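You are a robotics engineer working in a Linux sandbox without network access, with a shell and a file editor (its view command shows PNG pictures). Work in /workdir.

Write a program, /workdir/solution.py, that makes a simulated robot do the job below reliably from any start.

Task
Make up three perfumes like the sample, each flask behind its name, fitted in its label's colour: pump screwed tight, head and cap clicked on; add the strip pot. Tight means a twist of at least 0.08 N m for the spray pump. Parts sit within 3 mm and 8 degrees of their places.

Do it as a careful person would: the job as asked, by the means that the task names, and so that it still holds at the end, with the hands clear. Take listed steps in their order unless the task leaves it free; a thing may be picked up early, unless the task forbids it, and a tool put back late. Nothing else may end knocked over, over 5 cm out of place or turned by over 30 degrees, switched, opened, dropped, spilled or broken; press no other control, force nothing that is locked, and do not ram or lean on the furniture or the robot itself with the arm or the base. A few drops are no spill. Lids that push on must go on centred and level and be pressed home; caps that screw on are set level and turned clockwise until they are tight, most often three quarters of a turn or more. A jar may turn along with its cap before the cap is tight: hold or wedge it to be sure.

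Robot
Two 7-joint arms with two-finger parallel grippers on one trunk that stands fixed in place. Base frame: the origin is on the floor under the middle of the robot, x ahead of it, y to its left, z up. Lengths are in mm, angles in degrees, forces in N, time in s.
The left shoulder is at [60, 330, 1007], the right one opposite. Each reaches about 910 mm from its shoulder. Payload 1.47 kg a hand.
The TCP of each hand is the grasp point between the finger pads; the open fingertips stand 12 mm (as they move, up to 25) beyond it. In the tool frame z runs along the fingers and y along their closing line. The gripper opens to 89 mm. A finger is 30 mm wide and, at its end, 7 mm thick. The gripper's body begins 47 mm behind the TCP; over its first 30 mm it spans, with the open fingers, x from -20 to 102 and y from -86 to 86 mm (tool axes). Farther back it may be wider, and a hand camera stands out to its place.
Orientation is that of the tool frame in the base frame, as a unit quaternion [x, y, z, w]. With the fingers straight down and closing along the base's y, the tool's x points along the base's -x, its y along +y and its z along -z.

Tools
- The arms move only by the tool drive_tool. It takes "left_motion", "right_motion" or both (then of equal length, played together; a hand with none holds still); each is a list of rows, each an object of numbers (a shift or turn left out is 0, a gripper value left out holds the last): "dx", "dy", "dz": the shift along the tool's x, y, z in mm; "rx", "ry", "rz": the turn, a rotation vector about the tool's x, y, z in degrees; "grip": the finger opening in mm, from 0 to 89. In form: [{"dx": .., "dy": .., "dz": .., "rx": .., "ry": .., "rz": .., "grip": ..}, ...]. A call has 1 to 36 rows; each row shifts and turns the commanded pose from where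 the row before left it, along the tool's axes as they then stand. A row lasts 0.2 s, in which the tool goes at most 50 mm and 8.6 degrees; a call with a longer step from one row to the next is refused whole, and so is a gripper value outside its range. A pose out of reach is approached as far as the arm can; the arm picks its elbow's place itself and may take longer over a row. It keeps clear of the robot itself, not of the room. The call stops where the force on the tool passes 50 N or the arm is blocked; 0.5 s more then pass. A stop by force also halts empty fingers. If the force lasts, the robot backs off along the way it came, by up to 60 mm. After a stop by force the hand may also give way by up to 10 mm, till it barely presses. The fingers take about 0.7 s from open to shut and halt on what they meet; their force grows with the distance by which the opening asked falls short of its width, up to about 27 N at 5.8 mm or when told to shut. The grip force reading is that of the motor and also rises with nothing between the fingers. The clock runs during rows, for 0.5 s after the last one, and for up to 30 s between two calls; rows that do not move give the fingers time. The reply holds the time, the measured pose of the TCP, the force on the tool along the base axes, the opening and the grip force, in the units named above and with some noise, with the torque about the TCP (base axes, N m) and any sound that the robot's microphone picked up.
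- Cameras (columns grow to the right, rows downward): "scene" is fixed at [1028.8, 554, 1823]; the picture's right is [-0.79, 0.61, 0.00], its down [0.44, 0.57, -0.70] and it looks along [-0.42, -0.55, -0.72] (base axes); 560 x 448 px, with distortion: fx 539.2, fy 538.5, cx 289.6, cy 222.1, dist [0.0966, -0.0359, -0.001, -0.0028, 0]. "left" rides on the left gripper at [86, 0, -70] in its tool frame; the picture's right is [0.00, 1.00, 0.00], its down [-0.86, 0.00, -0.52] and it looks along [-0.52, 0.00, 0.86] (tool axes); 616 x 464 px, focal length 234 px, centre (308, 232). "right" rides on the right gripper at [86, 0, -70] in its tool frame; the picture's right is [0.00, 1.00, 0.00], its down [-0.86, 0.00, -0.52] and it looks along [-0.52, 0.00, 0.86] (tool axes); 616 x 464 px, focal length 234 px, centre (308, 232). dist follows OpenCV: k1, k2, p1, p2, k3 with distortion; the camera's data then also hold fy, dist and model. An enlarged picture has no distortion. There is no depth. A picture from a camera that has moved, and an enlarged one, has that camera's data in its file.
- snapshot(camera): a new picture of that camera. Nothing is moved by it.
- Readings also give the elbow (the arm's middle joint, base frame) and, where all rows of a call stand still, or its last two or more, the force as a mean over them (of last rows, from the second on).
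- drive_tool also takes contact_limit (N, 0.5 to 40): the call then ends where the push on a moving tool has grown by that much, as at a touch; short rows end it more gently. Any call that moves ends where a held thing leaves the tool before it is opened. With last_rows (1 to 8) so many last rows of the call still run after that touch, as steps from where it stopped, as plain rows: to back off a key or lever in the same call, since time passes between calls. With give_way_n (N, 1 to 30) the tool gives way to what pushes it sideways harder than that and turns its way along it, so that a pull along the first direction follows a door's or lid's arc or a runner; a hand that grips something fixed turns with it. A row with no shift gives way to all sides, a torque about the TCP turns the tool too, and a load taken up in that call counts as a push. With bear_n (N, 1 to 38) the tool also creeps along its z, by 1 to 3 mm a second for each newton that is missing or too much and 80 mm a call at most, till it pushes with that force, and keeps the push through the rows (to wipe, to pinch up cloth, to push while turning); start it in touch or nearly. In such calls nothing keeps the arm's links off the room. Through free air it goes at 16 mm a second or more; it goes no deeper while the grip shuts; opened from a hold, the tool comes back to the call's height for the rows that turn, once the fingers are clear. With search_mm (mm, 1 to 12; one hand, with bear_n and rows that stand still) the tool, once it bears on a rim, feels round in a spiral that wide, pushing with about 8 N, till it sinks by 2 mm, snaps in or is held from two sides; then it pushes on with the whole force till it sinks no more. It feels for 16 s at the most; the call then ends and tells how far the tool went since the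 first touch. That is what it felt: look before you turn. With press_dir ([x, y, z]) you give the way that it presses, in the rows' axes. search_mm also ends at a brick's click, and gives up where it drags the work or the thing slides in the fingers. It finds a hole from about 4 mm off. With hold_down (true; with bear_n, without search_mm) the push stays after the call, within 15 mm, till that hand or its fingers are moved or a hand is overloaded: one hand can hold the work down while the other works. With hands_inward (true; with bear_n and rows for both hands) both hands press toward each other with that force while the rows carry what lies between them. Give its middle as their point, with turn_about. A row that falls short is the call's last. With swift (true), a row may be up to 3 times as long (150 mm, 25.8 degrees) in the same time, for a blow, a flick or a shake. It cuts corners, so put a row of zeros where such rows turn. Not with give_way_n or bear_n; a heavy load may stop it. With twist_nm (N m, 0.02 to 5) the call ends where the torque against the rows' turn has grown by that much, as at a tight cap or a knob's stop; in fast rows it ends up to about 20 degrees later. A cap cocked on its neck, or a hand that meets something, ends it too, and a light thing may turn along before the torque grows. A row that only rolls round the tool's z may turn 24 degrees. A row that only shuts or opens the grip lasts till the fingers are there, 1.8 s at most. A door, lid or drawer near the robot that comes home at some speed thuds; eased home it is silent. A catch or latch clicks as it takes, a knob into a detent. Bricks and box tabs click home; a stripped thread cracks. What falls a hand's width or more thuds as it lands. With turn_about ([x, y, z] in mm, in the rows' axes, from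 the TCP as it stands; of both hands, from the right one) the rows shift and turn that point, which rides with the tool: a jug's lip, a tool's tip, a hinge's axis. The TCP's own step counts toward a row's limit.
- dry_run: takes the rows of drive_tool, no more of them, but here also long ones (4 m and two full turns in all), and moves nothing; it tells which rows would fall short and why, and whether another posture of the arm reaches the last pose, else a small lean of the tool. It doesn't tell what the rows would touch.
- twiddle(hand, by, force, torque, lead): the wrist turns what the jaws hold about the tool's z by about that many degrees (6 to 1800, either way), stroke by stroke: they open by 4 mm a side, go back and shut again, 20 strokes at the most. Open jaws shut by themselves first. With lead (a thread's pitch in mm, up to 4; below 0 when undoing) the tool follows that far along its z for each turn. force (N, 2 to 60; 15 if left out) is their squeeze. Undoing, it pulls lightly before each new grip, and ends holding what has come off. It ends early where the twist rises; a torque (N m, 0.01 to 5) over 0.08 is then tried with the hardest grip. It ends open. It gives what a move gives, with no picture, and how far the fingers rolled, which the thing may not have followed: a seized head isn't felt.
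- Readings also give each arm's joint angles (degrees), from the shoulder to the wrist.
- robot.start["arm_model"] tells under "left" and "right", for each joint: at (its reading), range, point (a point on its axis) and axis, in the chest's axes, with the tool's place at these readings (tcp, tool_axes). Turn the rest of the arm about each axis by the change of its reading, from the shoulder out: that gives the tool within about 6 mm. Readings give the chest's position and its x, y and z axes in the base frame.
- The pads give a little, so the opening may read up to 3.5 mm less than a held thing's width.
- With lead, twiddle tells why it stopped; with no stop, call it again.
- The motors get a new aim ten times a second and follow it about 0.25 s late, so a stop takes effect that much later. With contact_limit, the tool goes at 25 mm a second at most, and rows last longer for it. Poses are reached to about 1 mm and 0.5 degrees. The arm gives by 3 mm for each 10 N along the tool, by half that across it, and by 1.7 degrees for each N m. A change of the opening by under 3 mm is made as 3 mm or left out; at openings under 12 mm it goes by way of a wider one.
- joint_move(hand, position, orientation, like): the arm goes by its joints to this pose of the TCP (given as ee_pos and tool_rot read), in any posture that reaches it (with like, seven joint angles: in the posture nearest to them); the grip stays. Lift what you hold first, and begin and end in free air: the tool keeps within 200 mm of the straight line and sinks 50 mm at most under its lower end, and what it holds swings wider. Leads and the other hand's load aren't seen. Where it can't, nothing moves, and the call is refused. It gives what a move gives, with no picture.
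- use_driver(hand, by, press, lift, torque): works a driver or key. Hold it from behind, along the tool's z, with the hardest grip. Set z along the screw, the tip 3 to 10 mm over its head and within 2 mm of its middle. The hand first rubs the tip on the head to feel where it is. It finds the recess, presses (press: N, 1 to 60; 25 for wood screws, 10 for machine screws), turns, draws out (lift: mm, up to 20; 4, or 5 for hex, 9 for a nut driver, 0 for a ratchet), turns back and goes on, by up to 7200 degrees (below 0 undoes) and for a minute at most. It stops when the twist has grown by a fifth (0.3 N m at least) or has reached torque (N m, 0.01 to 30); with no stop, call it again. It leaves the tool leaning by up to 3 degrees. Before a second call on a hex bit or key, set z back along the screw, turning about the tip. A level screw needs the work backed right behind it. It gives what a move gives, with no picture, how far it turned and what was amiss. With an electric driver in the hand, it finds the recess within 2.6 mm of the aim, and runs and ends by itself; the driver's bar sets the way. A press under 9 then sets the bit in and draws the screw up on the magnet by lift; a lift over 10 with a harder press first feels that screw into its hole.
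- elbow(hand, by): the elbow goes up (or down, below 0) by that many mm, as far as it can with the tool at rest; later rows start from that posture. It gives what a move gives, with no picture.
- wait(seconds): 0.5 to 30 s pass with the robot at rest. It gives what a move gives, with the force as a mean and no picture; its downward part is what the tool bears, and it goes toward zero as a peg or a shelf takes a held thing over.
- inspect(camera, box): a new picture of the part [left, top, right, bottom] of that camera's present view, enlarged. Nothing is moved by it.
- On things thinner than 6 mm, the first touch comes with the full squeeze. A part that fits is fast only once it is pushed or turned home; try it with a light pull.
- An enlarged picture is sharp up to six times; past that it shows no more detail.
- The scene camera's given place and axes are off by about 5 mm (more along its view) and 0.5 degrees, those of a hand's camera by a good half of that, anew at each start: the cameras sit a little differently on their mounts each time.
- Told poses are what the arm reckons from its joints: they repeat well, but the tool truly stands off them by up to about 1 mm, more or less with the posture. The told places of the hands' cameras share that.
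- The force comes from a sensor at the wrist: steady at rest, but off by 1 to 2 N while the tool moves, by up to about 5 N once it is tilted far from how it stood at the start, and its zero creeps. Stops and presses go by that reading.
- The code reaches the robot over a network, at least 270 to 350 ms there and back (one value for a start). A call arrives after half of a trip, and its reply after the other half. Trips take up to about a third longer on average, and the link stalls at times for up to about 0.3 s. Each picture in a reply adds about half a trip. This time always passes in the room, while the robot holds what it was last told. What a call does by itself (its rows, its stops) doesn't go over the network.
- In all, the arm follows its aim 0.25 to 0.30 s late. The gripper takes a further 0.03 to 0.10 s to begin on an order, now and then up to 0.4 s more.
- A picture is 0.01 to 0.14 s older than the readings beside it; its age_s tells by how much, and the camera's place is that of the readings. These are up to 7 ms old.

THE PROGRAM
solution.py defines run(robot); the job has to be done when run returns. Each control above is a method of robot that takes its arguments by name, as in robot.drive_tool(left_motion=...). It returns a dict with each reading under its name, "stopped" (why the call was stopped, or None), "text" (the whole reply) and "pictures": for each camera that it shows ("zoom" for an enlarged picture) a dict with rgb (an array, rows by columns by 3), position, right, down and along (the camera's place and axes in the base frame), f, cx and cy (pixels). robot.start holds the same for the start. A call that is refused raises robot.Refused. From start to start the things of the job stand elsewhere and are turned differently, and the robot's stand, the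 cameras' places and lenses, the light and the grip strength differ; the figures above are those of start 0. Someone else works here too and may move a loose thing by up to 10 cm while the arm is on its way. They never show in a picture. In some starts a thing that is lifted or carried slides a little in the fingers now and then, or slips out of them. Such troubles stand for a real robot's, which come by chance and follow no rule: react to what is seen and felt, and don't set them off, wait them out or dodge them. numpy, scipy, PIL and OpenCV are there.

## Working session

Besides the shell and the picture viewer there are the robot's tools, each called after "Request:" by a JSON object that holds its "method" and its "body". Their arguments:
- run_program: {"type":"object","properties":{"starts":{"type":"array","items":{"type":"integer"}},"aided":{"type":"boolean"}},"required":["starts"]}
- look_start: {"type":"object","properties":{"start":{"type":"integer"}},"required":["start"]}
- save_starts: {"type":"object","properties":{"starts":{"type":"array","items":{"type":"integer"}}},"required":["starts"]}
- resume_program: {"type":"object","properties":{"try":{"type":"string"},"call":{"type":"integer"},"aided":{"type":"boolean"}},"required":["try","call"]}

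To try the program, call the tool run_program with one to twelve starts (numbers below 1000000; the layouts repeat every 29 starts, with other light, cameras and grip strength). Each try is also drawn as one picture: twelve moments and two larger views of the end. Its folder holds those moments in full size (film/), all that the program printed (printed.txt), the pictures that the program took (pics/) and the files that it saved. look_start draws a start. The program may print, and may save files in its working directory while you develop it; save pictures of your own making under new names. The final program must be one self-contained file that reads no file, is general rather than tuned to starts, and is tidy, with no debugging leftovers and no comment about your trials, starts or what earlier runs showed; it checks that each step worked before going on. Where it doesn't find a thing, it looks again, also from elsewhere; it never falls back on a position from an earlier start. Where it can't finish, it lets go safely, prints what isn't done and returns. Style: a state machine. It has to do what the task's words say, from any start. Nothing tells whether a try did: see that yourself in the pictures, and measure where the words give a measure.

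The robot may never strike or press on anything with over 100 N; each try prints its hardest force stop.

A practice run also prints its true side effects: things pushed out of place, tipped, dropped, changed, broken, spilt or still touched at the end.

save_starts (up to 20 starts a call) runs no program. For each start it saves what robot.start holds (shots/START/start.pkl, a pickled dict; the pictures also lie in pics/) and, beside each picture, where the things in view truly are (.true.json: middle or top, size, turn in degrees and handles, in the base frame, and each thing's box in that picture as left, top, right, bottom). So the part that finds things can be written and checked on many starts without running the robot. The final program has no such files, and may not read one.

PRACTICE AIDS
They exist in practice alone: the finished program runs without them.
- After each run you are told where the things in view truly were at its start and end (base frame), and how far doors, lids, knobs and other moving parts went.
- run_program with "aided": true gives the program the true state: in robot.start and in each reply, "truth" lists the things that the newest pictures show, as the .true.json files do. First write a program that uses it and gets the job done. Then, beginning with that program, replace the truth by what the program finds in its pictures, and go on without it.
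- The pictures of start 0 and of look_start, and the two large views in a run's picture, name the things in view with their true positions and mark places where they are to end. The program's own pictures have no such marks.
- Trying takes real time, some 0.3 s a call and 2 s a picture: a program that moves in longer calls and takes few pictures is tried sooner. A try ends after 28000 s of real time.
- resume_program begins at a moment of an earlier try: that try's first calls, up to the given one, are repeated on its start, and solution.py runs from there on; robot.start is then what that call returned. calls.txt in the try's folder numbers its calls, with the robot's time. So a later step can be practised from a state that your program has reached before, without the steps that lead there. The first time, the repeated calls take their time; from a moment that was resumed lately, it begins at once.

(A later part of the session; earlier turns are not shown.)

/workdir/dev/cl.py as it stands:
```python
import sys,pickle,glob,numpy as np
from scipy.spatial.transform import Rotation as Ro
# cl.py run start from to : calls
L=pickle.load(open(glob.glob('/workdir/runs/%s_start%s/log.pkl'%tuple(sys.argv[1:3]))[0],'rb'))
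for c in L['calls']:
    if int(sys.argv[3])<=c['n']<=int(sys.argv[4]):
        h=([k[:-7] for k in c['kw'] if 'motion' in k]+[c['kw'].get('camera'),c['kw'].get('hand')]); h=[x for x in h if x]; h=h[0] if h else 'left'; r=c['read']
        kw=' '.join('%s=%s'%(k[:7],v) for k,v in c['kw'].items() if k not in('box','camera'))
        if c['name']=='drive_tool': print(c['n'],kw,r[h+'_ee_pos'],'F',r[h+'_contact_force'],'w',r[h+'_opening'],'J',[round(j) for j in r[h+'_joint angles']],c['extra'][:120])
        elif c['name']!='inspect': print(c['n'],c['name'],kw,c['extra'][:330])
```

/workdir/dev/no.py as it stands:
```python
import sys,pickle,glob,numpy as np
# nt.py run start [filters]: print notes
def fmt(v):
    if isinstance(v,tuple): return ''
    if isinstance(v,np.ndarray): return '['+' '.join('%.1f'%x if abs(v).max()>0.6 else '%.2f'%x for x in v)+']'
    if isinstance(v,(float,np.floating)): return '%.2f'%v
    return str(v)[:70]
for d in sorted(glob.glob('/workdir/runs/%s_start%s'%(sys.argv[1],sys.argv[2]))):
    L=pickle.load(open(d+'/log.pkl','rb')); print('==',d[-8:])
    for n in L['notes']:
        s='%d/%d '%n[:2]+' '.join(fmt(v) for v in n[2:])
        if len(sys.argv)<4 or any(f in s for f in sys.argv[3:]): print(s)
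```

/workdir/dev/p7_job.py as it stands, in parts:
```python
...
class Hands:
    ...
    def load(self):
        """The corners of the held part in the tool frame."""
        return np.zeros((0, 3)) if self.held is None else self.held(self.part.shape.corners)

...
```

Request:
{"method": "run_program", "body": {"starts": [0,4,8,9,11,12,14,16,17,21,24,28], "aided": true}}

```text
start 0: the program ran to its end; ended at 1413 s after 768 calls; force stops 0; side effects: none; picture: runs/022_start0/film.png
truly, at the start (base frame, mm): iris flask middle [667.0, 51.0, 799.0], turned 59.0 degrees; cedar flask middle [735.0, 40.0, 799.0], turned -110.0 degrees; rose flask middle [590.0, 56.0, 799.0], turned 17.0 degrees; strip pot middle [675.0, -462.0, 809.0], turned -55.0 degrees; spray pump middle [734.0, -340.0, 805.0], turned -90.0 degrees; spray head middle [588.0, -405.0, 774.0], turned -90.0 degrees; flask cap middle [735.0, 118.0, 786.0], turned -90.0 degrees; spray pump middle [598.0, -340.0, 805.0], turned -90.0 degrees; flask cap middle [665.0, 118.0, 786.0], turned -90.0 degrees; spray pump middle [666.0, -340.0, 805.0], turned -90.0 degrees; flask cap middle [595.0, 118.0, 786.0], turned -90.0 degrees
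truly, at the end (base frame, mm): iris flask middle [656.0, -57.0, 807.0], turned 90.0 degrees; cedar flask middle [656.0, -124.0, 807.0], turned 89.0 degrees; rose flask middle [656.0, -190.0, 807.0], turned -90.0 degrees; strip pot middle [654.0, -253.0, 817.0], turned 14.0 degrees; spray pump middle [656.0, -57.0, 819.0], turned -146.0 degrees; spray head middle [656.0, -57.0, 852.0], turned 72.0 degrees; flask cap middle [656.0, -57.0, 847.0], turned -96.0 degrees; spray pump middle [656.0, -124.0, 819.0], turned -107.0 degrees; flask cap middle [656.0, -124.0, 847.0], turned -167.0 degrees; spray pump middle [656.0, -190.0, 819.0], turned -11.0 degrees; flask cap middle [656.0, -190.0, 847.0], turned -90.0 degrees
truly, parts that move: middle bench drawer slides from 0 (shut) to 280 (open) mm: 0 at the start, 0 to 0 on the way, 0 at the end; palette lid turns from 0 (shut) to 115 (open) degrees: -0 at the start, -0 to -0 on the way, -0 at the end; right bench drawer slides from 0 (shut) to 280 (open) mm: 0 at the start, 0 to 0 on the way, 0 at the end; left bench drawer slides from 0 (shut) to 280 (open) mm: 0 at the start, 0 to 0 on the way, 0 at the end; face brush head turns from 0 (shut) to 360 (open) degrees: 0 at the start, 0 to 0 on the way, 0 at the end
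INJECTED drop blue glass flask 3 13 [714.  15. 900.]
[93] carry: the left hand was stopped: injected
INJECTED drop gold head 12 15 [649. -91. 895.]
[373] carry: the right hand was stopped: injected
INJECTED drop gold head 8 10 [644. -68. 895.]
[418] carry: the right hand was stopped: injected
[588] pick: the gold cap is not where it was seen
done: three perfumes and the strip pot are on the stand
calls 768 t 1412.7 cpu 148

start 4: the program ran to its end; ended at 1461 s after 783 calls; force stops 0; side effects: none; picture: runs/022_start4/film.png
truly, at the start (base frame, mm): iris flask middle [616.0, 140.0, 799.0], turned -75.0 degrees; cedar flask middle [670.0, 139.0, 799.0], turned 11.0 degrees; rose flask middle [563.0, 155.0, 799.0], turned 173.0 degrees; strip pot middle [708.0, -367.0, 809.0], turned 46.0 degrees; spray pump middle [683.0, -240.0, 805.0], turned -90.0 degrees; spray head middle [540.0, -317.0, 774.0], turned -15.0 degrees; flask cap middle [686.0, 218.0, 786.0], turned -90.0 degrees; spray pump middle [547.0, -240.0, 805.0], turned -90.0 degrees; spray head middle [587.0, -305.0, 774.0], turned -90.0 degrees; flask cap middle [630.0, 223.0, 782.0], turned 46.0 degrees; spray pump middle [629.0, -271.0, 779.0], turned 133.0 degrees; spray head middle [637.0, -305.0, 774.0], turned -90.0 degrees; flask cap middle [546.0, 218.0, 786.0], turned -90.0 degrees; perfume stand middle [592.0, -50.0, 779.0], turned -90.0 degrees; sample spray middle [702.0, -18.0, 818.0], turned -90.0 degrees; craft board middle [615.0, -50.0, 787.0], turned -90.0 degrees
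truly, at the end (base frame, mm): iris flask middle [605.0, 42.0, 807.0], turned -88.0 degrees; cedar flask middle [605.0, -24.0, 807.0], turned 90.0 degrees; rose flask middle [605.0, -89.0, 807.0], turned 90.0 degrees; strip pot middle [605.0, -153.0, 817.0], turned 155.0 degrees; spray pump middle [605.0, 42.0, 819.0], turned -169.0 degrees; flask cap middle [686.0, 218.0, 786.0], turned -90.0 degrees; spray pump middle [605.0, -24.0, 819.0], turned -165.0 degrees; flask cap middle [605.0, -24.0, 847.0], turned 132.0 degrees; spray pump middle [605.0, -89.0, 819.0], turned -163.0 degrees; flask cap middle [605.0, -89.0, 847.0], turned -109.0 degrees
truly, parts that move: palette lid turns from 0 (shut) to 115 (open) degrees: -0 at the start, -0 to -0 on the way, -0 at the end; right bench drawer slides from 0 (shut) to 280 (open) mm: 0 at the start, 0 to 0 on the way, 0 at the end; left bench drawer slides from 0 (shut) to 280 (open) mm: 0 at the start, 0 to 0 on the way, 0 at the end; face brush head turns from 0 (shut) to 360 (open) degrees: 0 at the start, 0 to 0 on the way, 0 at the end
INJECTED drop red pump 8 20 [617. -77. 905.]
[262] carry: the right hand was stopped: injected
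INJECTED drop gold head 12 15 [598.   9. 894.]
[384] carry: the right hand was stopped: injected
INJECTED drop gold head 15 25 [598.  -4. 896.]
[432] carry: the right hand was stopped: injected
look: the gold head is not where it was seen
[506] pick: the black head is not where it was seen
look: the gold head is not where it was seen
plan: there is no way to take the gold head now
plan: there is no way to take the gold head now
plan: there is no way to take the gold head now
plan: there is no way to take the gold head now
not done: gold head, gold cap
calls 783 t 1460.4 cpu 173

start 8: the program ran to its end; ended at 1256 s after 684 calls; force stops 0; side effects: none; picture: runs/022_start8/film.png
truly, at the start (base frame, mm): iris flask middle [665.0, 190.0, 799.0], turned -75.0 degrees; cedar flask middle [745.0, 194.0, 799.0], turned 107.0 degrees; rose flask middle [615.0, 206.0, 799.0], turned 78.0 degrees; strip pot middle [764.0, -363.0, 775.0], turned 4.0 degrees; spray pump middle [734.0, -190.0, 805.0], turned -90.0 degrees; spray head middle [588.0, -255.0, 774.0], turned -90.0 degrees; flask cap middle [735.0, 268.0, 786.0], turned -90.0 degrees; spray pump middle [598.0, -190.0, 805.0], turned -90.0 degrees; spray head middle [638.0, -255.0, 774.0], turned -90.0 degrees; flask cap middle [665.0, 268.0, 786.0], turned -90.0 degrees; spray pump middle [666.0, -190.0, 805.0], turned -90.0 degrees; spray head middle [685.0, -242.0, 774.0], turned -116.0 degrees; flask cap middle [603.0, 283.0, 783.0], turned 97.0 degrees; perfume stand middle [643.0, 0.0, 779.0], turned -90.0 degrees
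truly, at the end (base frame, mm): iris flask middle [654.0, 91.0, 807.0], turned -90.0 degrees; cedar flask middle [654.0, 26.0, 807.0], turned 90.0 degrees; rose flask middle [654.0, -41.0, 807.0], turned 90.0 degrees; strip pot middle [654.0, -103.0, 817.0], turned 179.0 degrees; spray pump middle [654.0, 91.0, 819.0], turned -119.0 degrees; spray head middle [654.0, 91.0, 852.0], turned 160.0 degrees; flask cap middle [654.0, 91.0, 847.0], turned 157.0 degrees; spray pump middle [654.0, 26.0, 819.0], turned -86.0 degrees; flask cap middle [654.0, 26.0, 847.0], turned -120.0 degrees; spray pump middle [654.0, -41.0, 819.0], turned 0.0 degrees; flask cap middle [654.0, -41.0, 847.0], turned -164.0 degrees
truly, parts that move: palette lid turns from 0 (shut) to 115 (open) degrees: -0 at the start, -0 to -0 on the way, -0 at the end; right bench drawer slides from 0 (shut) to 280 (open) mm: 0 at the start, 0 to 0 on the way, 0 at the end; face brush head turns from 0 (shut) to 360 (open) degrees: 0 at the start, 0 to 0 on the way, 0 at the end; left bench drawer slides from 0 (shut) to 280 (open) mm: 0 at the start, 0 to 0 on the way, 0 at the end
INJECTED drop gold head 6 17 [ 614. -127.  897.]
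[315] carry: the right hand was stopped: injected
INJECTED drop gold head 2 11 [ 552. -410.  857.]
[368] carry: the right hand was stopped: injected
look: the gold head is not where it was seen
INJECTED drop black cap 6 15 [658. 180. 922.]
[547] carry: the left hand was stopped: injected
done: three perfumes and the strip pot are on the stand
calls 684 t 1255.3 cpu 94

start 9: the program ran to its end; ended at 1393 s after 754 calls; force stops 0; side effects: none; picture: runs/022_start9/film.png
truly, at the start (base frame, mm): iris flask middle [634.0, 90.0, 799.0], turned 90.0 degrees; cedar flask middle [686.0, 90.0, 799.0], turned -110.0 degrees; rose flask middle [539.0, 105.0, 799.0], turned -110.0 degrees; strip pot middle [547.0, -418.0, 809.0], turned 27.0 degrees; spray pump middle [683.0, -290.0, 805.0], turned -90.0 degrees; spray head middle [551.0, -364.0, 774.0], turned -36.0 degrees; flask cap middle [676.0, 183.0, 782.0], turned -131.0 degrees; spray pump middle [547.0, -290.0, 805.0], turned -90.0 degrees; spray head middle [587.0, -355.0, 774.0], turned -90.0 degrees; flask cap middle [616.0, 168.0, 786.0], turned -90.0 degrees; spray pump middle [615.0, -290.0, 805.0], turned -90.0 degrees; spray head middle [637.0, -355.0, 774.0], turned -90.0 degrees; flask cap middle [546.0, 168.0, 786.0], turned -90.0 degrees; perfume stand middle [592.0, -100.0, 779.0], turned -90.0 degrees; craft board middle [615.0, -100.0, 787.0], turned -90.0 degrees; sample spray middle [702.0, -68.0, 818.0], turned -90.0 degrees
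truly, at the end (base frame, mm): iris flask middle [605.0, -9.0, 807.0], turned 90.0 degrees; cedar flask middle [604.0, -74.0, 807.0], turned -89.0 degrees; rose flask middle [605.0, -140.0, 807.0], turned -90.0 degrees; strip pot middle [605.0, -203.0, 817.0], turned 27.0 degrees; spray pump middle [605.0, -9.0, 819.0], turned -105.0 degrees; flask cap middle [605.0, -9.0, 847.0], turned 102.0 degrees; spray pump middle [604.0, -74.0, 819.0], turned -119.0 degrees; flask cap middle [604.0, -74.0, 847.0], turned 125.0 degrees; spray pump middle [605.0, -140.0, 819.0], turned -28.0 degrees; flask cap middle [605.0, -140.0, 847.0], turned -89.0 degrees
truly, parts that move: palette lid turns from 0 (shut) to 115 (open) degrees: -0 at the start, -0 to -0 on the way, -0 at the end; right bench drawer slides from 0 (shut) to 280 (open) mm: 0 at the start, 0 to 0 on the way, 0 at the end; face brush head turns from 0 (shut) to 360 (open) degrees: 0 at the start, 0 to 0 on the way, 0 at the end; left bench drawer slides from 0 (shut) to 280 (open) mm: 0 at the start, 0 to 0 on the way, 0 at the end
INJECTED drop yellow glass flask 7 8 [604.  -7. 849.]
[76] carry: the left hand was stopped: injected
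INJECTED drop gold head 1 15 [ 551. -364.  894.]
[365] carry: the right hand was stopped: injected
INJECTED drop black head 1 15 [ 585. -356.  895.]
[435] carry: the right hand was stopped: injected
[600] carry: the left hand was stopped: stopped in row 10 (left hand): the held thing left the tool; the commanded pose is now the measured one
done: three perfumes and the strip pot are on the stand
calls 754 t 1393.1 cpu 125

start 11: the program ran to its end; ended at 1285 s after 732 calls; force stops 0; side effects: none; picture: runs/022_start11/film.png
truly, at the start (base frame, mm): iris flask middle [714.0, 156.0, 799.0], turned 12.0 degrees; cedar flask middle [788.0, 154.0, 799.0], turned -154.0 degrees; rose flask middle [646.0, 140.0, 799.0], turned -82.0 degrees; strip pot middle [655.0, -415.0, 801.0], turned -169.0 degrees; spray pump middle [783.0, -240.0, 805.0], turned -90.0 degrees; spray head middle [637.0, -305.0, 774.0], turned -90.0 degrees; flask cap middle [786.0, 218.0, 786.0], turned -90.0 degrees; spray pump middle [647.0, -240.0, 805.0], turned -90.0 degrees; spray head middle [673.0, -290.0, 774.0], turned 105.0 degrees; flask cap middle [716.0, 218.0, 786.0], turned -90.0 degrees; spray pump middle [715.0, -240.0, 805.0], turned -90.0 degrees; spray head middle [753.0, -295.0, 774.0], turned -66.0 degrees; flask cap middle [646.0, 218.0, 786.0], turned -90.0 degrees; perfume stand middle [692.0, -50.0, 779.0], turned -90.0 degrees
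truly, at the end (base frame, mm): iris flask middle [705.0, 41.0, 807.0], turned 90.0 degrees; cedar flask middle [705.0, -25.0, 807.0], turned -90.0 degrees; rose flask middle [705.0, -90.0, 807.0], turned -89.0 degrees; strip pot middle [705.0, -153.0, 817.0], turned -153.0 degrees; spray pump middle [705.0, 41.0, 819.0], turned -100.0 degrees; spray head middle [705.0, 41.0, 852.0], turned 5.0 degrees; flask cap middle [705.0, 41.0, 847.0], turned 23.0 degrees; spray pump middle [705.0, -25.0, 819.0], turned -133.0 degrees; flask cap middle [705.0, -25.0, 847.0], turned -82.0 degrees; spray pump middle [705.0, -90.0, 819.0], turned -12.0 degrees; flask cap middle [705.0, -90.0, 847.0], turned -46.0 degrees
truly, parts that move: palette lid turns from 0 (shut) to 115 (open) degrees: -0 at the start, -0 to -0 on the way, -0 at the end; right bench drawer slides from 0 (shut) to 280 (open) mm: 0 at the start, 0 to 0 on the way, 0 at the end; left bench drawer slides from 0 (shut) to 280 (open) mm: 0 at the start, 0 to 0 on the way, 0 at the end
INJECTED drop black head 3 18 [ 677. -278.  896.]
[400] carry: the right hand was stopped: injected
INJECTED drop black head 7 32 [ 677. -243.  896.]
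[444] carry: the right hand was stopped: injected
INJECTED drop gold cap 12 16 [703.  46. 909.]
[548] carry: the left hand was stopped: injected
done: three perfumes and the strip pot are on the stand
calls 732 t 1285.0 cpu 75

start 12: the program ran to its end; ended at 1724 s after 1002 calls; force stops 0; side effects: pf head black on the floor; picture: runs/022_start12/film.png
truly, at the start (base frame, mm): iris flask middle [665.0, 190.0, 799.0], turned -75.0 degrees; cedar flask middle [735.0, 190.0, 799.0], turned -110.0 degrees; rose flask middle [595.0, 190.0, 799.0], turned -82.0 degrees; strip pot middle [562.0, 0.0, 809.0], turned -37.0 degrees; spray pump middle [734.0, -190.0, 805.0], turned -90.0 degrees; spray head middle [587.0, -240.0, 774.0], turned -159.0 degrees; flask cap middle [754.0, 258.0, 782.0], turned -107.0 degrees; spray pump middle [598.0, -190.0, 805.0], turned -90.0 degrees; spray head middle [638.0, -255.0, 774.0], turned -90.0 degrees; flask cap middle [665.0, 268.0, 786.0], turned -90.0 degrees; spray pump middle [666.0, -190.0, 805.0], turned -90.0 degrees; spray head middle [688.0, -255.0, 774.0], turned -90.0 degrees; flask cap middle [602.0, 252.0, 782.0], turned -179.0 degrees; nail polish cap middle [810.0, 411.0, 799.0], turned -88.0 degrees; nail polish cap middle [812.0, 457.0, 799.0], turned -102.0 degrees
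truly, at the end (base frame, mm): iris flask middle [654.0, 92.0, 807.0], turned -88.0 degrees; cedar flask middle [654.0, 26.0, 807.0], turned 92.0 degrees; rose flask middle [655.0, -39.0, 807.0], turned -90.0 degrees; strip pot middle [655.0, -102.0, 817.0], turned 37.0 degrees; spray pump middle [654.0, 92.0, 819.0], turned -73.0 degrees; flask cap middle [1173.0, 297.0, 775.0], turned -177.0 degrees; spray pump middle [654.0, 26.0, 819.0], turned -140.0 degrees; flask cap middle [642.0, 283.0, 786.0], turned -84.0 degrees; flask cap middle [655.0, -39.0, 847.0], turned 123.0 degrees
truly, parts that move: palette lid turns from 0 (shut) to 115 (open) degrees: -0 at the start, -0 to -0 on the way, -0 at the end; right bench drawer slides from 0 (shut) to 280 (open) mm: 0 at the start, 0 to 0 on the way, 0 at the end; left bench drawer slides from 0 (shut) to 280 (open) mm: 0 at the start, 0 to 0 on the way, 0 at the end; face brush head turns from 0 (shut) to 360 (open) degrees: 0 at the start, 0 to 0 on the way, 0 at the end
[92] carry: the left hand was stopped: stopped in row 5 (left hand): the held thing left the tool; the commanded pose is now the measured one
INJECTED drop red pump 4 9 [ 660. -130.  923.]
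[318] carry: the right hand was stopped: injected
INJECTED drop gold head 8 20 [ 618. -100.  898.]
[421] carry: the right hand was stopped: injected
look: the gold head is not where it was seen
INJECTED drop black head 3 14 [ 642. -220.  893.]
[498] carry: the right hand was stopped: injected
look: the black head is not where it was seen
look: the gold head is not where it was seen
look: the gold head is not where it was seen
look: the black head is not where it was seen
look: the gold head is not where it was seen
look: the black head is not where it was seen
look: the gold head is not where it was seen
look: the black head is not where it was seen
look: the gold head is not where it was seen
look: the black head is not where it was seen
not done: gold head, gold cap, black head, black cap
calls 1002 t 1724.2 cpu 193

start 14: the program ran to its end; ended at 1276 s after 729 calls; force stops 0; side effects: none; picture: runs/022_start14/film.png
truly, at the start (base frame, mm): iris flask middle [616.0, 240.0, 799.0], turned -75.0 degrees; cedar flask middle [686.0, 240.0, 799.0], turned -110.0 degrees; rose flask middle [546.0, 240.0, 799.0], turned -82.0 degrees; strip pot middle [569.0, -333.0, 801.0], turned -100.0 degrees; spray pump middle [683.0, -140.0, 805.0], turned -90.0 degrees; spray head middle [537.0, -205.0, 774.0], turned -90.0 degrees; flask cap middle [692.0, 332.0, 782.0], turned 156.0 degrees; spray pump middle [547.0, -140.0, 805.0], turned -90.0 degrees; spray head middle [590.0, -222.0, 774.0], turned 52.0 degrees; flask cap middle [616.0, 318.0, 786.0], turned -90.0 degrees; spray pump middle [615.0, -140.0, 805.0], turned -90.0 degrees; spray head middle [637.0, -205.0, 774.0], turned -90.0 degrees; flask cap middle [546.0, 318.0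, 786.0], turned -90.0 degrees; perfume stand middle [593.0, 50.0, 779.0], turned -90.0 degrees; craft board middle [615.0, 50.0, 787.0], turned -90.0 degrees; sample spray middle [703.0, 82.0, 818.0], turned -90.0 degrees
truly, at the end (base frame, mm): iris flask middle [605.0, 141.0, 807.0], turned -90.0 degrees; cedar flask middle [605.0, 76.0, 807.0], turned 90.0 degrees; rose flask middle [605.0, 10.0, 807.0], turned -90.0 degrees; strip pot middle [605.0, -52.0, 817.0], turned -58.0 degrees; spray pump middle [605.0, 141.0, 819.0], turned -150.0 degrees; flask cap middle [605.0, 141.0, 847.0], turned 102.0 degrees; flask cap middle [605.0, 76.0, 847.0], turned -106.0 degrees; spray pump middle [605.0, 10.0, 819.0], turned 166.0 degrees; flask cap middle [605.0, 10.0, 847.0], turned -142.0 degrees
truly, parts that move: palette lid turns from 0 (shut) to 115 (open) degrees: -0 at the start, -0 to -0 on the way, -0 at the end; right bench drawer slides from 0 (shut) to 280 (open) mm: 0 at the start, 0 to 0 on the way, 0 at the end; left bench drawer slides from 0 (shut) to 280 (open) mm: 0 at the start, 0 to 0 on the way, 0 at the end; face brush head turns from 0 (shut) to 360 (open) degrees: 0 at the start, 0 to 0 on the way, 0 at the end
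INJECTED drop gold pump 11 13 [607. 142. 929.]
[130] carry: the right hand was stopped: injected
INJECTED drop gold head 6 15 [566. -86. 896.]
[378] carry: the left hand was stopped: injected
INJECTED drop red head 10 15 [612. -48. 895.]
[457] carry: the right hand was stopped: injected
[546] pick: the gold cap is not where it was seen
done: three perfumes and the strip pot are on the stand
calls 729 t 1275.9 cpu 116

start 16: the program ran to its end; ended at 2125 s after 1272 calls; force stops 0; side effects: none; picture: runs/022_start16/film.png
truly, at the start (base frame, mm): iris flask middle [671.0, 80.0, 799.0], turned 133.0 degrees; cedar flask middle [736.0, 90.0, 799.0], turned -110.0 degrees; rose flask middle [596.0, 90.0, 799.0], turned -82.0 degrees; strip pot middle [730.0, -237.0, 809.0], turned 144.0 degrees; spray pump middle [733.0, -290.0, 805.0], turned -90.0 degrees; spray head middle [587.0, -355.0, 774.0], turned -90.0 degrees; flask cap middle [736.0, 168.0, 786.0], turned -90.0 degrees; spray pump middle [597.0, -290.0, 805.0], turned -90.0 degrees; spray head middle [637.0, -355.0, 774.0], turned -90.0 degrees; flask cap middle [652.0, 170.0, 782.0], turned 11.0 degrees; spray pump middle [665.0, -290.0, 805.0], turned -90.0 degrees; spray head middle [687.0, -355.0, 774.0], turned -90.0 degrees; flask cap middle [596.0, 187.0, 782.0], turned -2.0 degrees; perfume stand middle [642.0, -100.0, 779.0], turned -90.0 degrees; craft board middle [665.0, -100.0, 787.0], turned -90.0 degrees; sample spray middle [752.0, -68.0, 818.0], turned -90.0 degrees
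truly, at the end (base frame, mm): iris flask middle [656.0, -7.0, 807.0], turned 90.0 degrees; cedar flask middle [656.0, -73.0, 807.0], turned -90.0 degrees; rose flask middle [655.0, -140.0, 807.0], turned -90.0 degrees; strip pot middle [655.0, -202.0, 817.0], turned -125.0 degrees; spray pump middle [656.0, -7.0, 819.0], turned -42.0 degrees; spray head middle [656.0, -7.0, 852.0], turned -160.0 degrees; flask cap middle [601.0, -359.0, 786.0], turned 45.0 degrees; spray pump middle [656.0, -73.0, 819.0], turned -126.0 degrees; flask cap middle [656.0, -73.0, 847.0], turned 79.0 degrees; spray pump middle [655.0, -140.0, 819.0], turned -133.0 degrees; flask cap middle [655.0, -140.0, 847.0], turned -153.0 degrees
truly, parts that move: palette lid turns from 0 (shut) to 115 (open) degrees: -0 at the start, -0 to -0 on the way, -0 at the end; right bench drawer slides from 0 (shut) to 280 (open) mm: 0 at the start, 0 to 0 on the way, 0 at the end; left bench drawer slides from 0 (shut) to 280 (open) mm: 0 at the start, 0 to 0 on the way, 0 at the end
INJECTED drop black head 11 13 [655. -73. 896.]
[335] carry: the right hand was stopped: injected
INJECTED drop red head 5 15 [ 679. -296.  897.]
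[407] carry: the right hand was stopped: injected
INJECTED drop gold cap 8 18 [693.  80. 914.]
[504] carry: the left hand was stopped: injected
[587] set: the gold cap does not go to its place
[640] pick: the black cap is not where it was seen
[770] set: the gold cap does not go to its place
[886] set: the gold cap does not go to its place
[1024] set: the gold cap does not go to its place
[1117] set: the gold cap does not go to its place
[1212] set: the gold cap does not go to its place
not done: yellow glass flask, gold cap
calls 1272 t 2124.6 cpu 169

start 17: the program ran to its end; ended at 1323 s after 734 calls; force stops 0; side effects: none; picture: runs/022_start17/film.png
truly, at the start (base frame, mm): iris flask middle [665.0, 140.0, 799.0], turned -75.0 degrees; cedar flask middle [735.0, 140.0, 799.0], turned -110.0 degrees; rose flask middle [595.0, 140.0, 799.0], turned -82.0 degrees; strip pot middle [701.0, -425.0, 775.0], turned 2.0 degrees; spray pump middle [734.0, -240.0, 805.0], turned -90.0 degrees; spray head middle [574.0, -316.0, 774.0], turned 7.0 degrees; flask cap middle [721.0, 209.0, 782.0], turned 134.0 degrees; spray pump middle [598.0, -240.0, 805.0], turned -90.0 degrees; spray head middle [638.0, -305.0, 774.0], turned -90.0 degrees; flask cap middle [665.0, 218.0, 786.0], turned -90.0 degrees; spray pump middle [666.0, -240.0, 805.0], turned -90.0 degrees; spray head middle [688.0, -305.0, 774.0], turned -90.0 degrees; flask cap middle [595.0, 218.0, 786.0], turned -90.0 degrees; perfume stand middle [643.0, -50.0, 779.0], turned -90.0 degrees; craft board middle [665.0, -50.0, 787.0], turned -90.0 degrees; sample spray middle [752.0, -18.0, 818.0], turned -90.0 degrees
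truly, at the end (base frame, mm): iris flask middle [656.0, 41.0, 807.0], turned -90.0 degrees; cedar flask middle [656.0, -24.0, 807.0], turned 90.0 degrees; rose flask middle [655.0, -91.0, 807.0], turned -90.0 degrees; strip pot middle [655.0, -151.0, 817.0], turned 102.0 degrees; spray pump middle [656.0, 41.0, 819.0], turned -73.0 degrees; flask cap middle [656.0, 41.0, 847.0], turned 70.0 degrees; spray pump middle [656.0, -24.0, 819.0], turned -92.0 degrees; flask cap middle [656.0, -24.0, 847.0], turned -71.0 degrees; spray pump middle [655.0, -91.0, 819.0], turned -116.0 degrees; flask cap middle [655.0, -91.0, 847.0], turned -85.0 degrees
truly, parts that move: palette lid turns from 0 (shut) to 115 (open) degrees: -0 at the start, -0 to -0 on the way, -0 at the end; right bench drawer slides from 0 (shut) to 280 (open) mm: 0 at the start, 0 to 0 on the way, 0 at the end; left bench drawer slides from 0 (shut) to 280 (open) mm: 0 at the start, 0 to 0 on the way, 0 at the end
INJECTED drop blue glass flask 5 13 [691.  58. 904.]
[93] carry: the left hand was stopped: injected
INJECTED drop red head 5 15 [ 679. -246.  895.]
[420] carry: the right hand was stopped: injected
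INJECTED drop red head 8 11 [ 660. -120.  896.]
[464] carry: the right hand was stopped: injected
done: three perfumes and the strip pot are on the stand
calls 734 t 1322.5 cpu 118

start 21: the program ran to its end; ended at 1180 s after 634 calls; force stops 0; side effects: none; picture: runs/022_start21/film.png
truly, at the start (base frame, mm): iris flask middle [619.0, 173.0, 799.0], turned 97.0 degrees; cedar flask middle [686.0, 190.0, 799.0], turned -110.0 degrees; rose flask middle [565.0, 172.0, 799.0], turned -23.0 degrees; strip pot middle [802.0, -151.0, 775.0], turned 88.0 degrees; spray pump middle [683.0, -190.0, 805.0], turned -90.0 degrees; spray head middle [537.0, -255.0, 774.0], turned -90.0 degrees; flask cap middle [686.0, 268.0, 786.0], turned -90.0 degrees; spray pump middle [547.0, -190.0, 805.0], turned -90.0 degrees; spray head middle [587.0, -255.0, 774.0], turned -90.0 degrees; flask cap middle [620.0, 278.0, 782.0], turned -130.0 degrees; spray pump middle [615.0, -190.0, 805.0], turned -90.0 degrees; spray head middle [620.0, -241.0, 774.0], turned -116.0 degrees; flask cap middle [554.0, 284.0, 782.0], turned -156.0 degrees; perfume stand middle [592.0, 0.0, 779.0], turned -90.0 degrees; craft board middle [615.0, 0.0, 787.0], turned -90.0 degrees; nail polish cap middle [760.0, 411.0, 799.0], turned -88.0 degrees
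truly, at the end (base frame, mm): iris flask middle [605.0, 92.0, 807.0], turned 90.0 degrees; cedar flask middle [605.0, 26.0, 807.0], turned 90.0 degrees; rose flask middle [605.0, -41.0, 807.0], turned -88.0 degrees; strip pot middle [605.0, -102.0, 817.0], turned 167.0 degrees; spray pump middle [605.0, 92.0, 819.0], turned -30.0 degrees; flask cap middle [605.0, 92.0, 847.0], turned -130.0 degrees; flask cap middle [605.0, 26.0, 847.0], turned 59.0 degrees; spray pump middle [605.0, -41.0, 819.0], turned -149.0 degrees; spray head middle [582.0, -166.0, 775.0], turned 18.0 degrees; flask cap middle [555.0, 282.0, 783.0], turned -58.0 degrees
truly, parts that move: palette lid turns from 0 (shut) to 115 (open) degrees: -0 at the start, -0 to -0 on the way, -0 at the end; right bench drawer slides from 0 (shut) to 280 (open) mm: 0 at the start, 0 to 0 on the way, 0 at the end; face brush head turns from 0 (shut) to 360 (open) degrees: 0 at the start, 0 to 0 on the way, 0 at the end; left bench drawer slides from 0 (shut) to 280 (open) mm: 0 at the start, 0 to 0 on the way, 0 at the end; face brush button slides from 0 (shut) to 2 (open) mm: -0 at the start, -0 to -0 on the way, -0 at the end
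INJECTED drop red head 10 15 [608. -95. 894.]
[364] carry: the right hand was stopped: injected
plan: there is no way to take the red head now
plan: there is no way to take the red head now
plan: there is no way to take the red head now
plan: there is no way to take the red head now
plan: there is no way to take the red head now
plan: there is no way to take the red head now
INJECTED drop black cap 12 30 [606. 162. 920.]
[511] carry: the left hand was stopped: injected
not done: red head, red cap
calls 634 t 1179.6 cpu 151

start 24: the program ran to its end; ended at 1770 s after 964 calls; force stops 0; side effects: none; picture: runs/022_start24/film.png
truly, at the start (base frame, mm): iris flask middle [651.0, 186.0, 799.0], turned -115.0 degrees; cedar flask middle [736.0, 190.0, 799.0], turned -110.0 degrees; rose flask middle [596.0, 190.0, 799.0], turned -82.0 degrees; strip pot middle [566.0, -315.0, 809.0], turned 176.0 degrees; spray pump middle [733.0, -190.0, 805.0], turned -90.0 degrees; spray head middle [587.0, -255.0, 774.0], turned -90.0 degrees; flask cap middle [723.0, 284.0, 782.0], turned -174.0 degrees; spray pump middle [597.0, -190.0, 805.0], turned -90.0 degrees; spray head middle [637.0, -255.0, 774.0], turned -90.0 degrees; flask cap middle [666.0, 268.0, 786.0], turned -90.0 degrees; spray pump middle [665.0, -190.0, 805.0], turned -90.0 degrees; spray head middle [691.0, -242.0, 774.0], turned 141.0 degrees; flask cap middle [612.0, 280.0, 782.0], turned -6.0 degrees; perfume stand middle [642.0, 0.0, 779.0], turned -90.0 degrees; craft board middle [665.0, 0.0, 787.0], turned -90.0 degrees; sample spray middle [753.0, 32.0, 818.0], turned -90.0 degrees
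truly, at the end (base frame, mm): iris flask middle [655.0, 91.0, 807.0], turned -89.0 degrees; cedar flask middle [656.0, 26.0, 807.0], turned -90.0 degrees; rose flask middle [655.0, -41.0, 807.0], turned 90.0 degrees; strip pot middle [654.0, -102.0, 817.0], turned -137.0 degrees; spray pump middle [655.0, 91.0, 819.0], turned -105.0 degrees; spray head middle [661.0, 66.0, 796.0], turned -99.0 degrees; flask cap middle [723.0, 286.0, 783.0], turned 100.0 degrees; spray pump middle [656.0, 26.0, 819.0], turned -172.0 degrees; flask cap middle [656.0, 26.0, 847.0], turned -171.0 degrees; spray pump middle [655.0, -41.0, 819.0], turned -134.0 degrees; flask cap middle [655.0, -41.0, 847.0], turned -145.0 degrees
truly, parts that move: palette lid turns from 0 (shut) to 115 (open) degrees: -0 at the start, -0 to -0 on the way, -0 at the end; right bench drawer slides from 0 (shut) to 280 (open) mm: 0 at the start, 0 to 0 on the way, 0 at the end; face brush head turns from 0 (shut) to 360 (open) degrees: 0 at the start, 0 to 0 on the way, 0 at the end; left bench drawer slides from 0 (shut) to 280 (open) mm: 0 at the start, 0 to 0 on the way, 0 at the end
[109] carry: the left hand was stopped: stopped in row 6 (left hand): the held thing left the tool; the commanded pose is now the measured one
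[152] pick: the pink glass flask is not where it was seen
[190] pick: the pink glass flask is not where it was seen
[252] carry: the left hand was stopped: stopped in row 4 (left hand): the held thing left the tool; the commanded pose is now the measured one
INJECTED drop gold head 16 17 [659.  92. 896.]
[519] carry: the right hand was stopped: injected
look: the gold head is not where it was seen
INJECTED drop red head 4 10 [ 678. -176.  896.]
[617] carry: the right hand was stopped: injected
look: the gold head is not where it was seen
plan: there is no way to take the gold head now
plan: there is no way to take the gold head now
plan: there is no way to take the gold head now
plan: there is no way to take the gold head now
[733] pick: the black cap is not where it was seen
[785] carry: the left hand was stopped: stopped in row 4 (left hand): the held thing left the tool; the commanded pose is now the measured one
INJECTED drop black cap 5 10 [635. 120. 913.]
[864] carry: the left hand was stopped: injected
not done: gold head, gold cap
calls 964 t 1769.8 cpu 284

start 28: the program ran to its end; ended at 1568 s after 892 calls; force stops 0; side effects: pf head gold on the floor; pf bottle red on the floor; picture: runs/022_start28/film.png
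truly, at the start (base frame, mm): iris flask middle [616.0, 240.0, 799.0], turned -75.0 degrees; cedar flask middle [686.0, 240.0, 799.0], turned -110.0 degrees; rose flask middle [546.0, 240.0, 799.0], turned -82.0 degrees; strip pot middle [729.0, -361.0, 801.0], turned 13.0 degrees; spray pump middle [683.0, -140.0, 805.0], turned -90.0 degrees; spray head middle [537.0, -205.0, 774.0], turned -90.0 degrees; flask cap middle [697.0, 337.0, 782.0], turned 179.0 degrees; spray pump middle [547.0, -140.0, 805.0], turned -90.0 degrees; spray head middle [590.0, -214.0, 774.0], turned 111.0 degrees; flask cap middle [616.0, 318.0, 786.0], turned -90.0 degrees; spray pump middle [615.0, -140.0, 805.0], turned -90.0 degrees; spray head middle [637.0, -205.0, 774.0], turned -90.0 degrees; flask cap middle [546.0, 318.0, 786.0], turned -90.0 degrees; nail polish cap middle [760.0, 461.0, 799.0], turned -88.0 degrees; nail polish cap middle [762.0, 507.0, 799.0], turned -102.0 degrees; nail polish bottle middle [760.0, 461.0, 782.0], turned -88.0 degrees
truly, at the end (base frame, mm): iris flask middle [605.0, 142.0, 807.0], turned -88.0 degrees; cedar flask middle [605.0, 75.0, 807.0], turned -90.0 degrees; rose flask middle [24.0, 355.0, 13.0], turned -26.0 degrees; strip pot middle [604.0, -52.0, 817.0], turned 19.0 degrees; spray pump middle [605.0, 142.0, 819.0], turned -134.0 degrees; flask cap middle [697.0, 334.0, 783.0], turned -90.0 degrees; flask cap middle [605.0, 75.0, 847.0], turned -22.0 degrees; spray pump middle [615.0, -140.0, 805.0], turned -90.0 degrees; spray head middle [637.0, -205.0, 774.0], turned -90.0 degrees; flask cap middle [546.0, 318.0, 786.0], turned -90.0 degrees
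truly, parts that move: palette lid turns from 0 (shut) to 115 (open) degrees: -0 at the start, -0 to -0 on the way, -0 at the end; right bench drawer slides from 0 (shut) to 280 (open) mm: 0 at the start, 0 to 0 on the way, 0 at the end; face brush head turns from 0 (shut) to 360 (open) degrees: 0 at the start, 0 to 0 on the way, 0 at the end
INJECTED drop pink glass flask 9 14 [603.   9. 900.]
[115] carry: the left hand was stopped: injected
look: the pink glass flask is not where it was seen
INJECTED drop gold head 4 15 [ 553. -149.  898.]
[469] carry: the left hand was stopped: injected
look: the gold head is not where it was seen
INJECTED drop black head 2 13 [ 594. -221.  896.]
[550] carry: the right hand was stopped: injected
look: the gold head is not where it was seen
look: the gold head is not where it was seen
[732] look: the left hand fell short of its goal
look: the gold head is not where it was seen
not done: gold head, gold cap, pink glass flask, red pump, red head, red cap
calls 892 t 1567.7 cpu 262
```

```bash
cd /workdir/dev; python3 no.py 022 16 "gold cap" | grep -v "set gold\|scan\|offers\|there" | cut -c1-130 | head -40; python3 no.py 022 16 "set gold cap" | head -3; python3 cl.py 022 28 728 733 | cut -c1-200; python3 - <<'E'
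import pickle,numpy as np
L=pickle.load(open('/workdir/runs/022_start12/log.pkl','rb')); last=None
for i,e in enumerate(L['log']):
    for t in e['truth'] or []:
        if t['name']=='flask cap' if 'name' in t else False:
            m=np.round(t.get('middle',[0,0,0]))
            if m[0]>700 and m[1]>150 and (last is None or abs(m-last).max()>5): print(i,e['n'],e['tag'],m); last=m
print(L['log'][5]['truth'][0])
E
```

```text
== _start16
493/80 look gold cap 1.00 [-0.37 0.23 0.04] 
493/80 ends gold cap 0.05 0.15
497/80 plan gold cap 0 l1.4 10/46>9/-32 w28
501/82 grip gold cap 28.90 28.80
536/91 look gold cap 1.00 [-0.9 2.1 0.0] 
536/91 ends gold cap 0.12 0.15
539/91 plan gold cap 0 r1.6 9/42>9/49 w28
543/93 grip gold cap 28.60 28.80
587/93 TROUBLE SET the gold cap does not go to its place
719/123 look gold cap 1.00 [0.12 -0.32 0.04] 
719/123 ends gold cap 0.12 0.15
722/123 plan gold cap 0 r1.6 10/-11>9/-46 w28
726/125 grip gold cap 28.60 28.80
770/125 TROUBLE SET the gold cap does not go to its place
835/141 look gold cap 1.00 [-0.03 -0.02 0.04] 
835/141 ends gold cap 0.12 0.15
838/141 plan gold cap 0 r1.8 9/-95>9/-114 w28
842/143 grip gold cap 27.90 28.80
886/143 TROUBLE SET the gold cap does not go to its place
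973/160 look gold cap 1.00 [-0.01 -0.16 0.04] 
973/160 ends gold cap 0.11 0.15
976/160 plan gold cap 0 r2.1 10/105>9/118 w28
980/162 grip gold cap 27.90 28.80
1024/162 TROUBLE SET the gold cap does not go to its place
1066/173 look gold cap 1.00 [0.08 0.14 0.04] 
1066/173 ends gold cap 0.11 0.15
1069/173 plan gold cap 0 r3.2 19/-36>19/-95 w28
1073/175 grip gold cap 27.90 28.80
1117/175 TROUBLE SET the gold cap does not go to its place
1160/186 look gold cap 1.00 [-0.33 0.08 0.05] 
1160/186 ends gold cap 0.11 0.15
1164/186 plan gold cap 0 r3.3 20/2>20/114 w28
1168/188 grip gold cap 27.90 28.80
1212/188 TROUBLE SET the gold cap does not go to its place
== _start16
547/93 set gold cap 0 [0.3 0.5 17.8]
550/93 set gold cap 1 [-0.0 0.3 17.6]
728 left_mo=12 [638.8, 477.3, 854.5] F [0.4, -0.2, -0.1] w 88.1 J [2, 32, -20, 93, 14, 57, 79] 
730 dry_run left_mo=6 every row is in reach
731 left_mo=18 [787.9, 343.7, 865.2] F [-1.7, -1.0, 9.4] w 88.1 J [1, 52, -3, 60, 0, 58, 11] 
732 left_mo=1 [786.7, 344.1, 860.5] F [-2.2, -1.0, 15.0] w 85.9 J [1, 52, -2, 60, 0, 58, 10] 
733 left_mo=3 [784.5, 345.8, 882.3] F [0.5, -0.2, 0.4] w 88.1 J [0, 51, -2, 58, 1, 61, 9] 
{'name': 'iris flask', 'centre': [665.0, 190.0, 799.0], 'size': [38.0, 26.0, 63.0], 'yaw': -75.0, 'tilt': 0, 'foot_top_z': [768.0, 831.0]}
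```

```bash
cd /workdir/dev; python3 - <<'E'
import pickle,numpy as np
L=pickle.load(open('/workdir/runs/022_start12/log.pkl','rb')); last=None
for i,e in enumerate(L['log']):
    for t in e['truth'] or []:
        if t['name']=='flask cap' and 'centre' in t:
            m=np.round(t['centre'])
            if m[0]>700 and m[1]>150 and (last is None or abs(m-last).max()>5): print(i,e['n'],e['tag'],m); last=m
L=pickle.load(open('/workdir/runs/022_start28/log.pkl','rb'))
print([i for i,e in enumerate(L['log']) if 720<e['n']<735])
for t in L['log'][8]['truth']+L['log'][7]['truth']:
    if 'centre' in t and t['centre'][0]>740 and t['centre'][1]>250: print(t)
E
python3 lv.py 4 0.5 022:16:91,123 022:28:$(python3 -c "
import pickle
L=pickle.load(open('/workdir/runs/022_start28/log.pkl','rb'))
print(','.join(str(i) for i,e in enumerate(L['log']) if 720<e['n']<735))")
```

```text
0 5 survey  [754. 258. 782.]
26 97 scan blue glass flask [1173.  297.  775.]
[155, 156, 157]
{'name': 'nail polish cap', 'centre': [760.0, 461.0, 799.0], 'size': [16.0, 16.0, 58.0], 'yaw': -88.0, 'tilt': 0, 'foot_top_z': [770.0, 828.0]}
{'name': 'nail polish bottle', 'centre': [760.0, 461.0, 782.0], 'size': [26.0, 26.0, 45.0], 'yaw': -88.0, 'tilt': 0, 'foot_top_z': [760.0, 805.0]}
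{'name': 'tool pot', 'centre': [795.0, 410.0, 810.0], 'size': [52.0, 51.0, 100.0], 'yaw': -90.0, 'tilt': 0, 'foot_top_z': [760.0, 860.0]}
```

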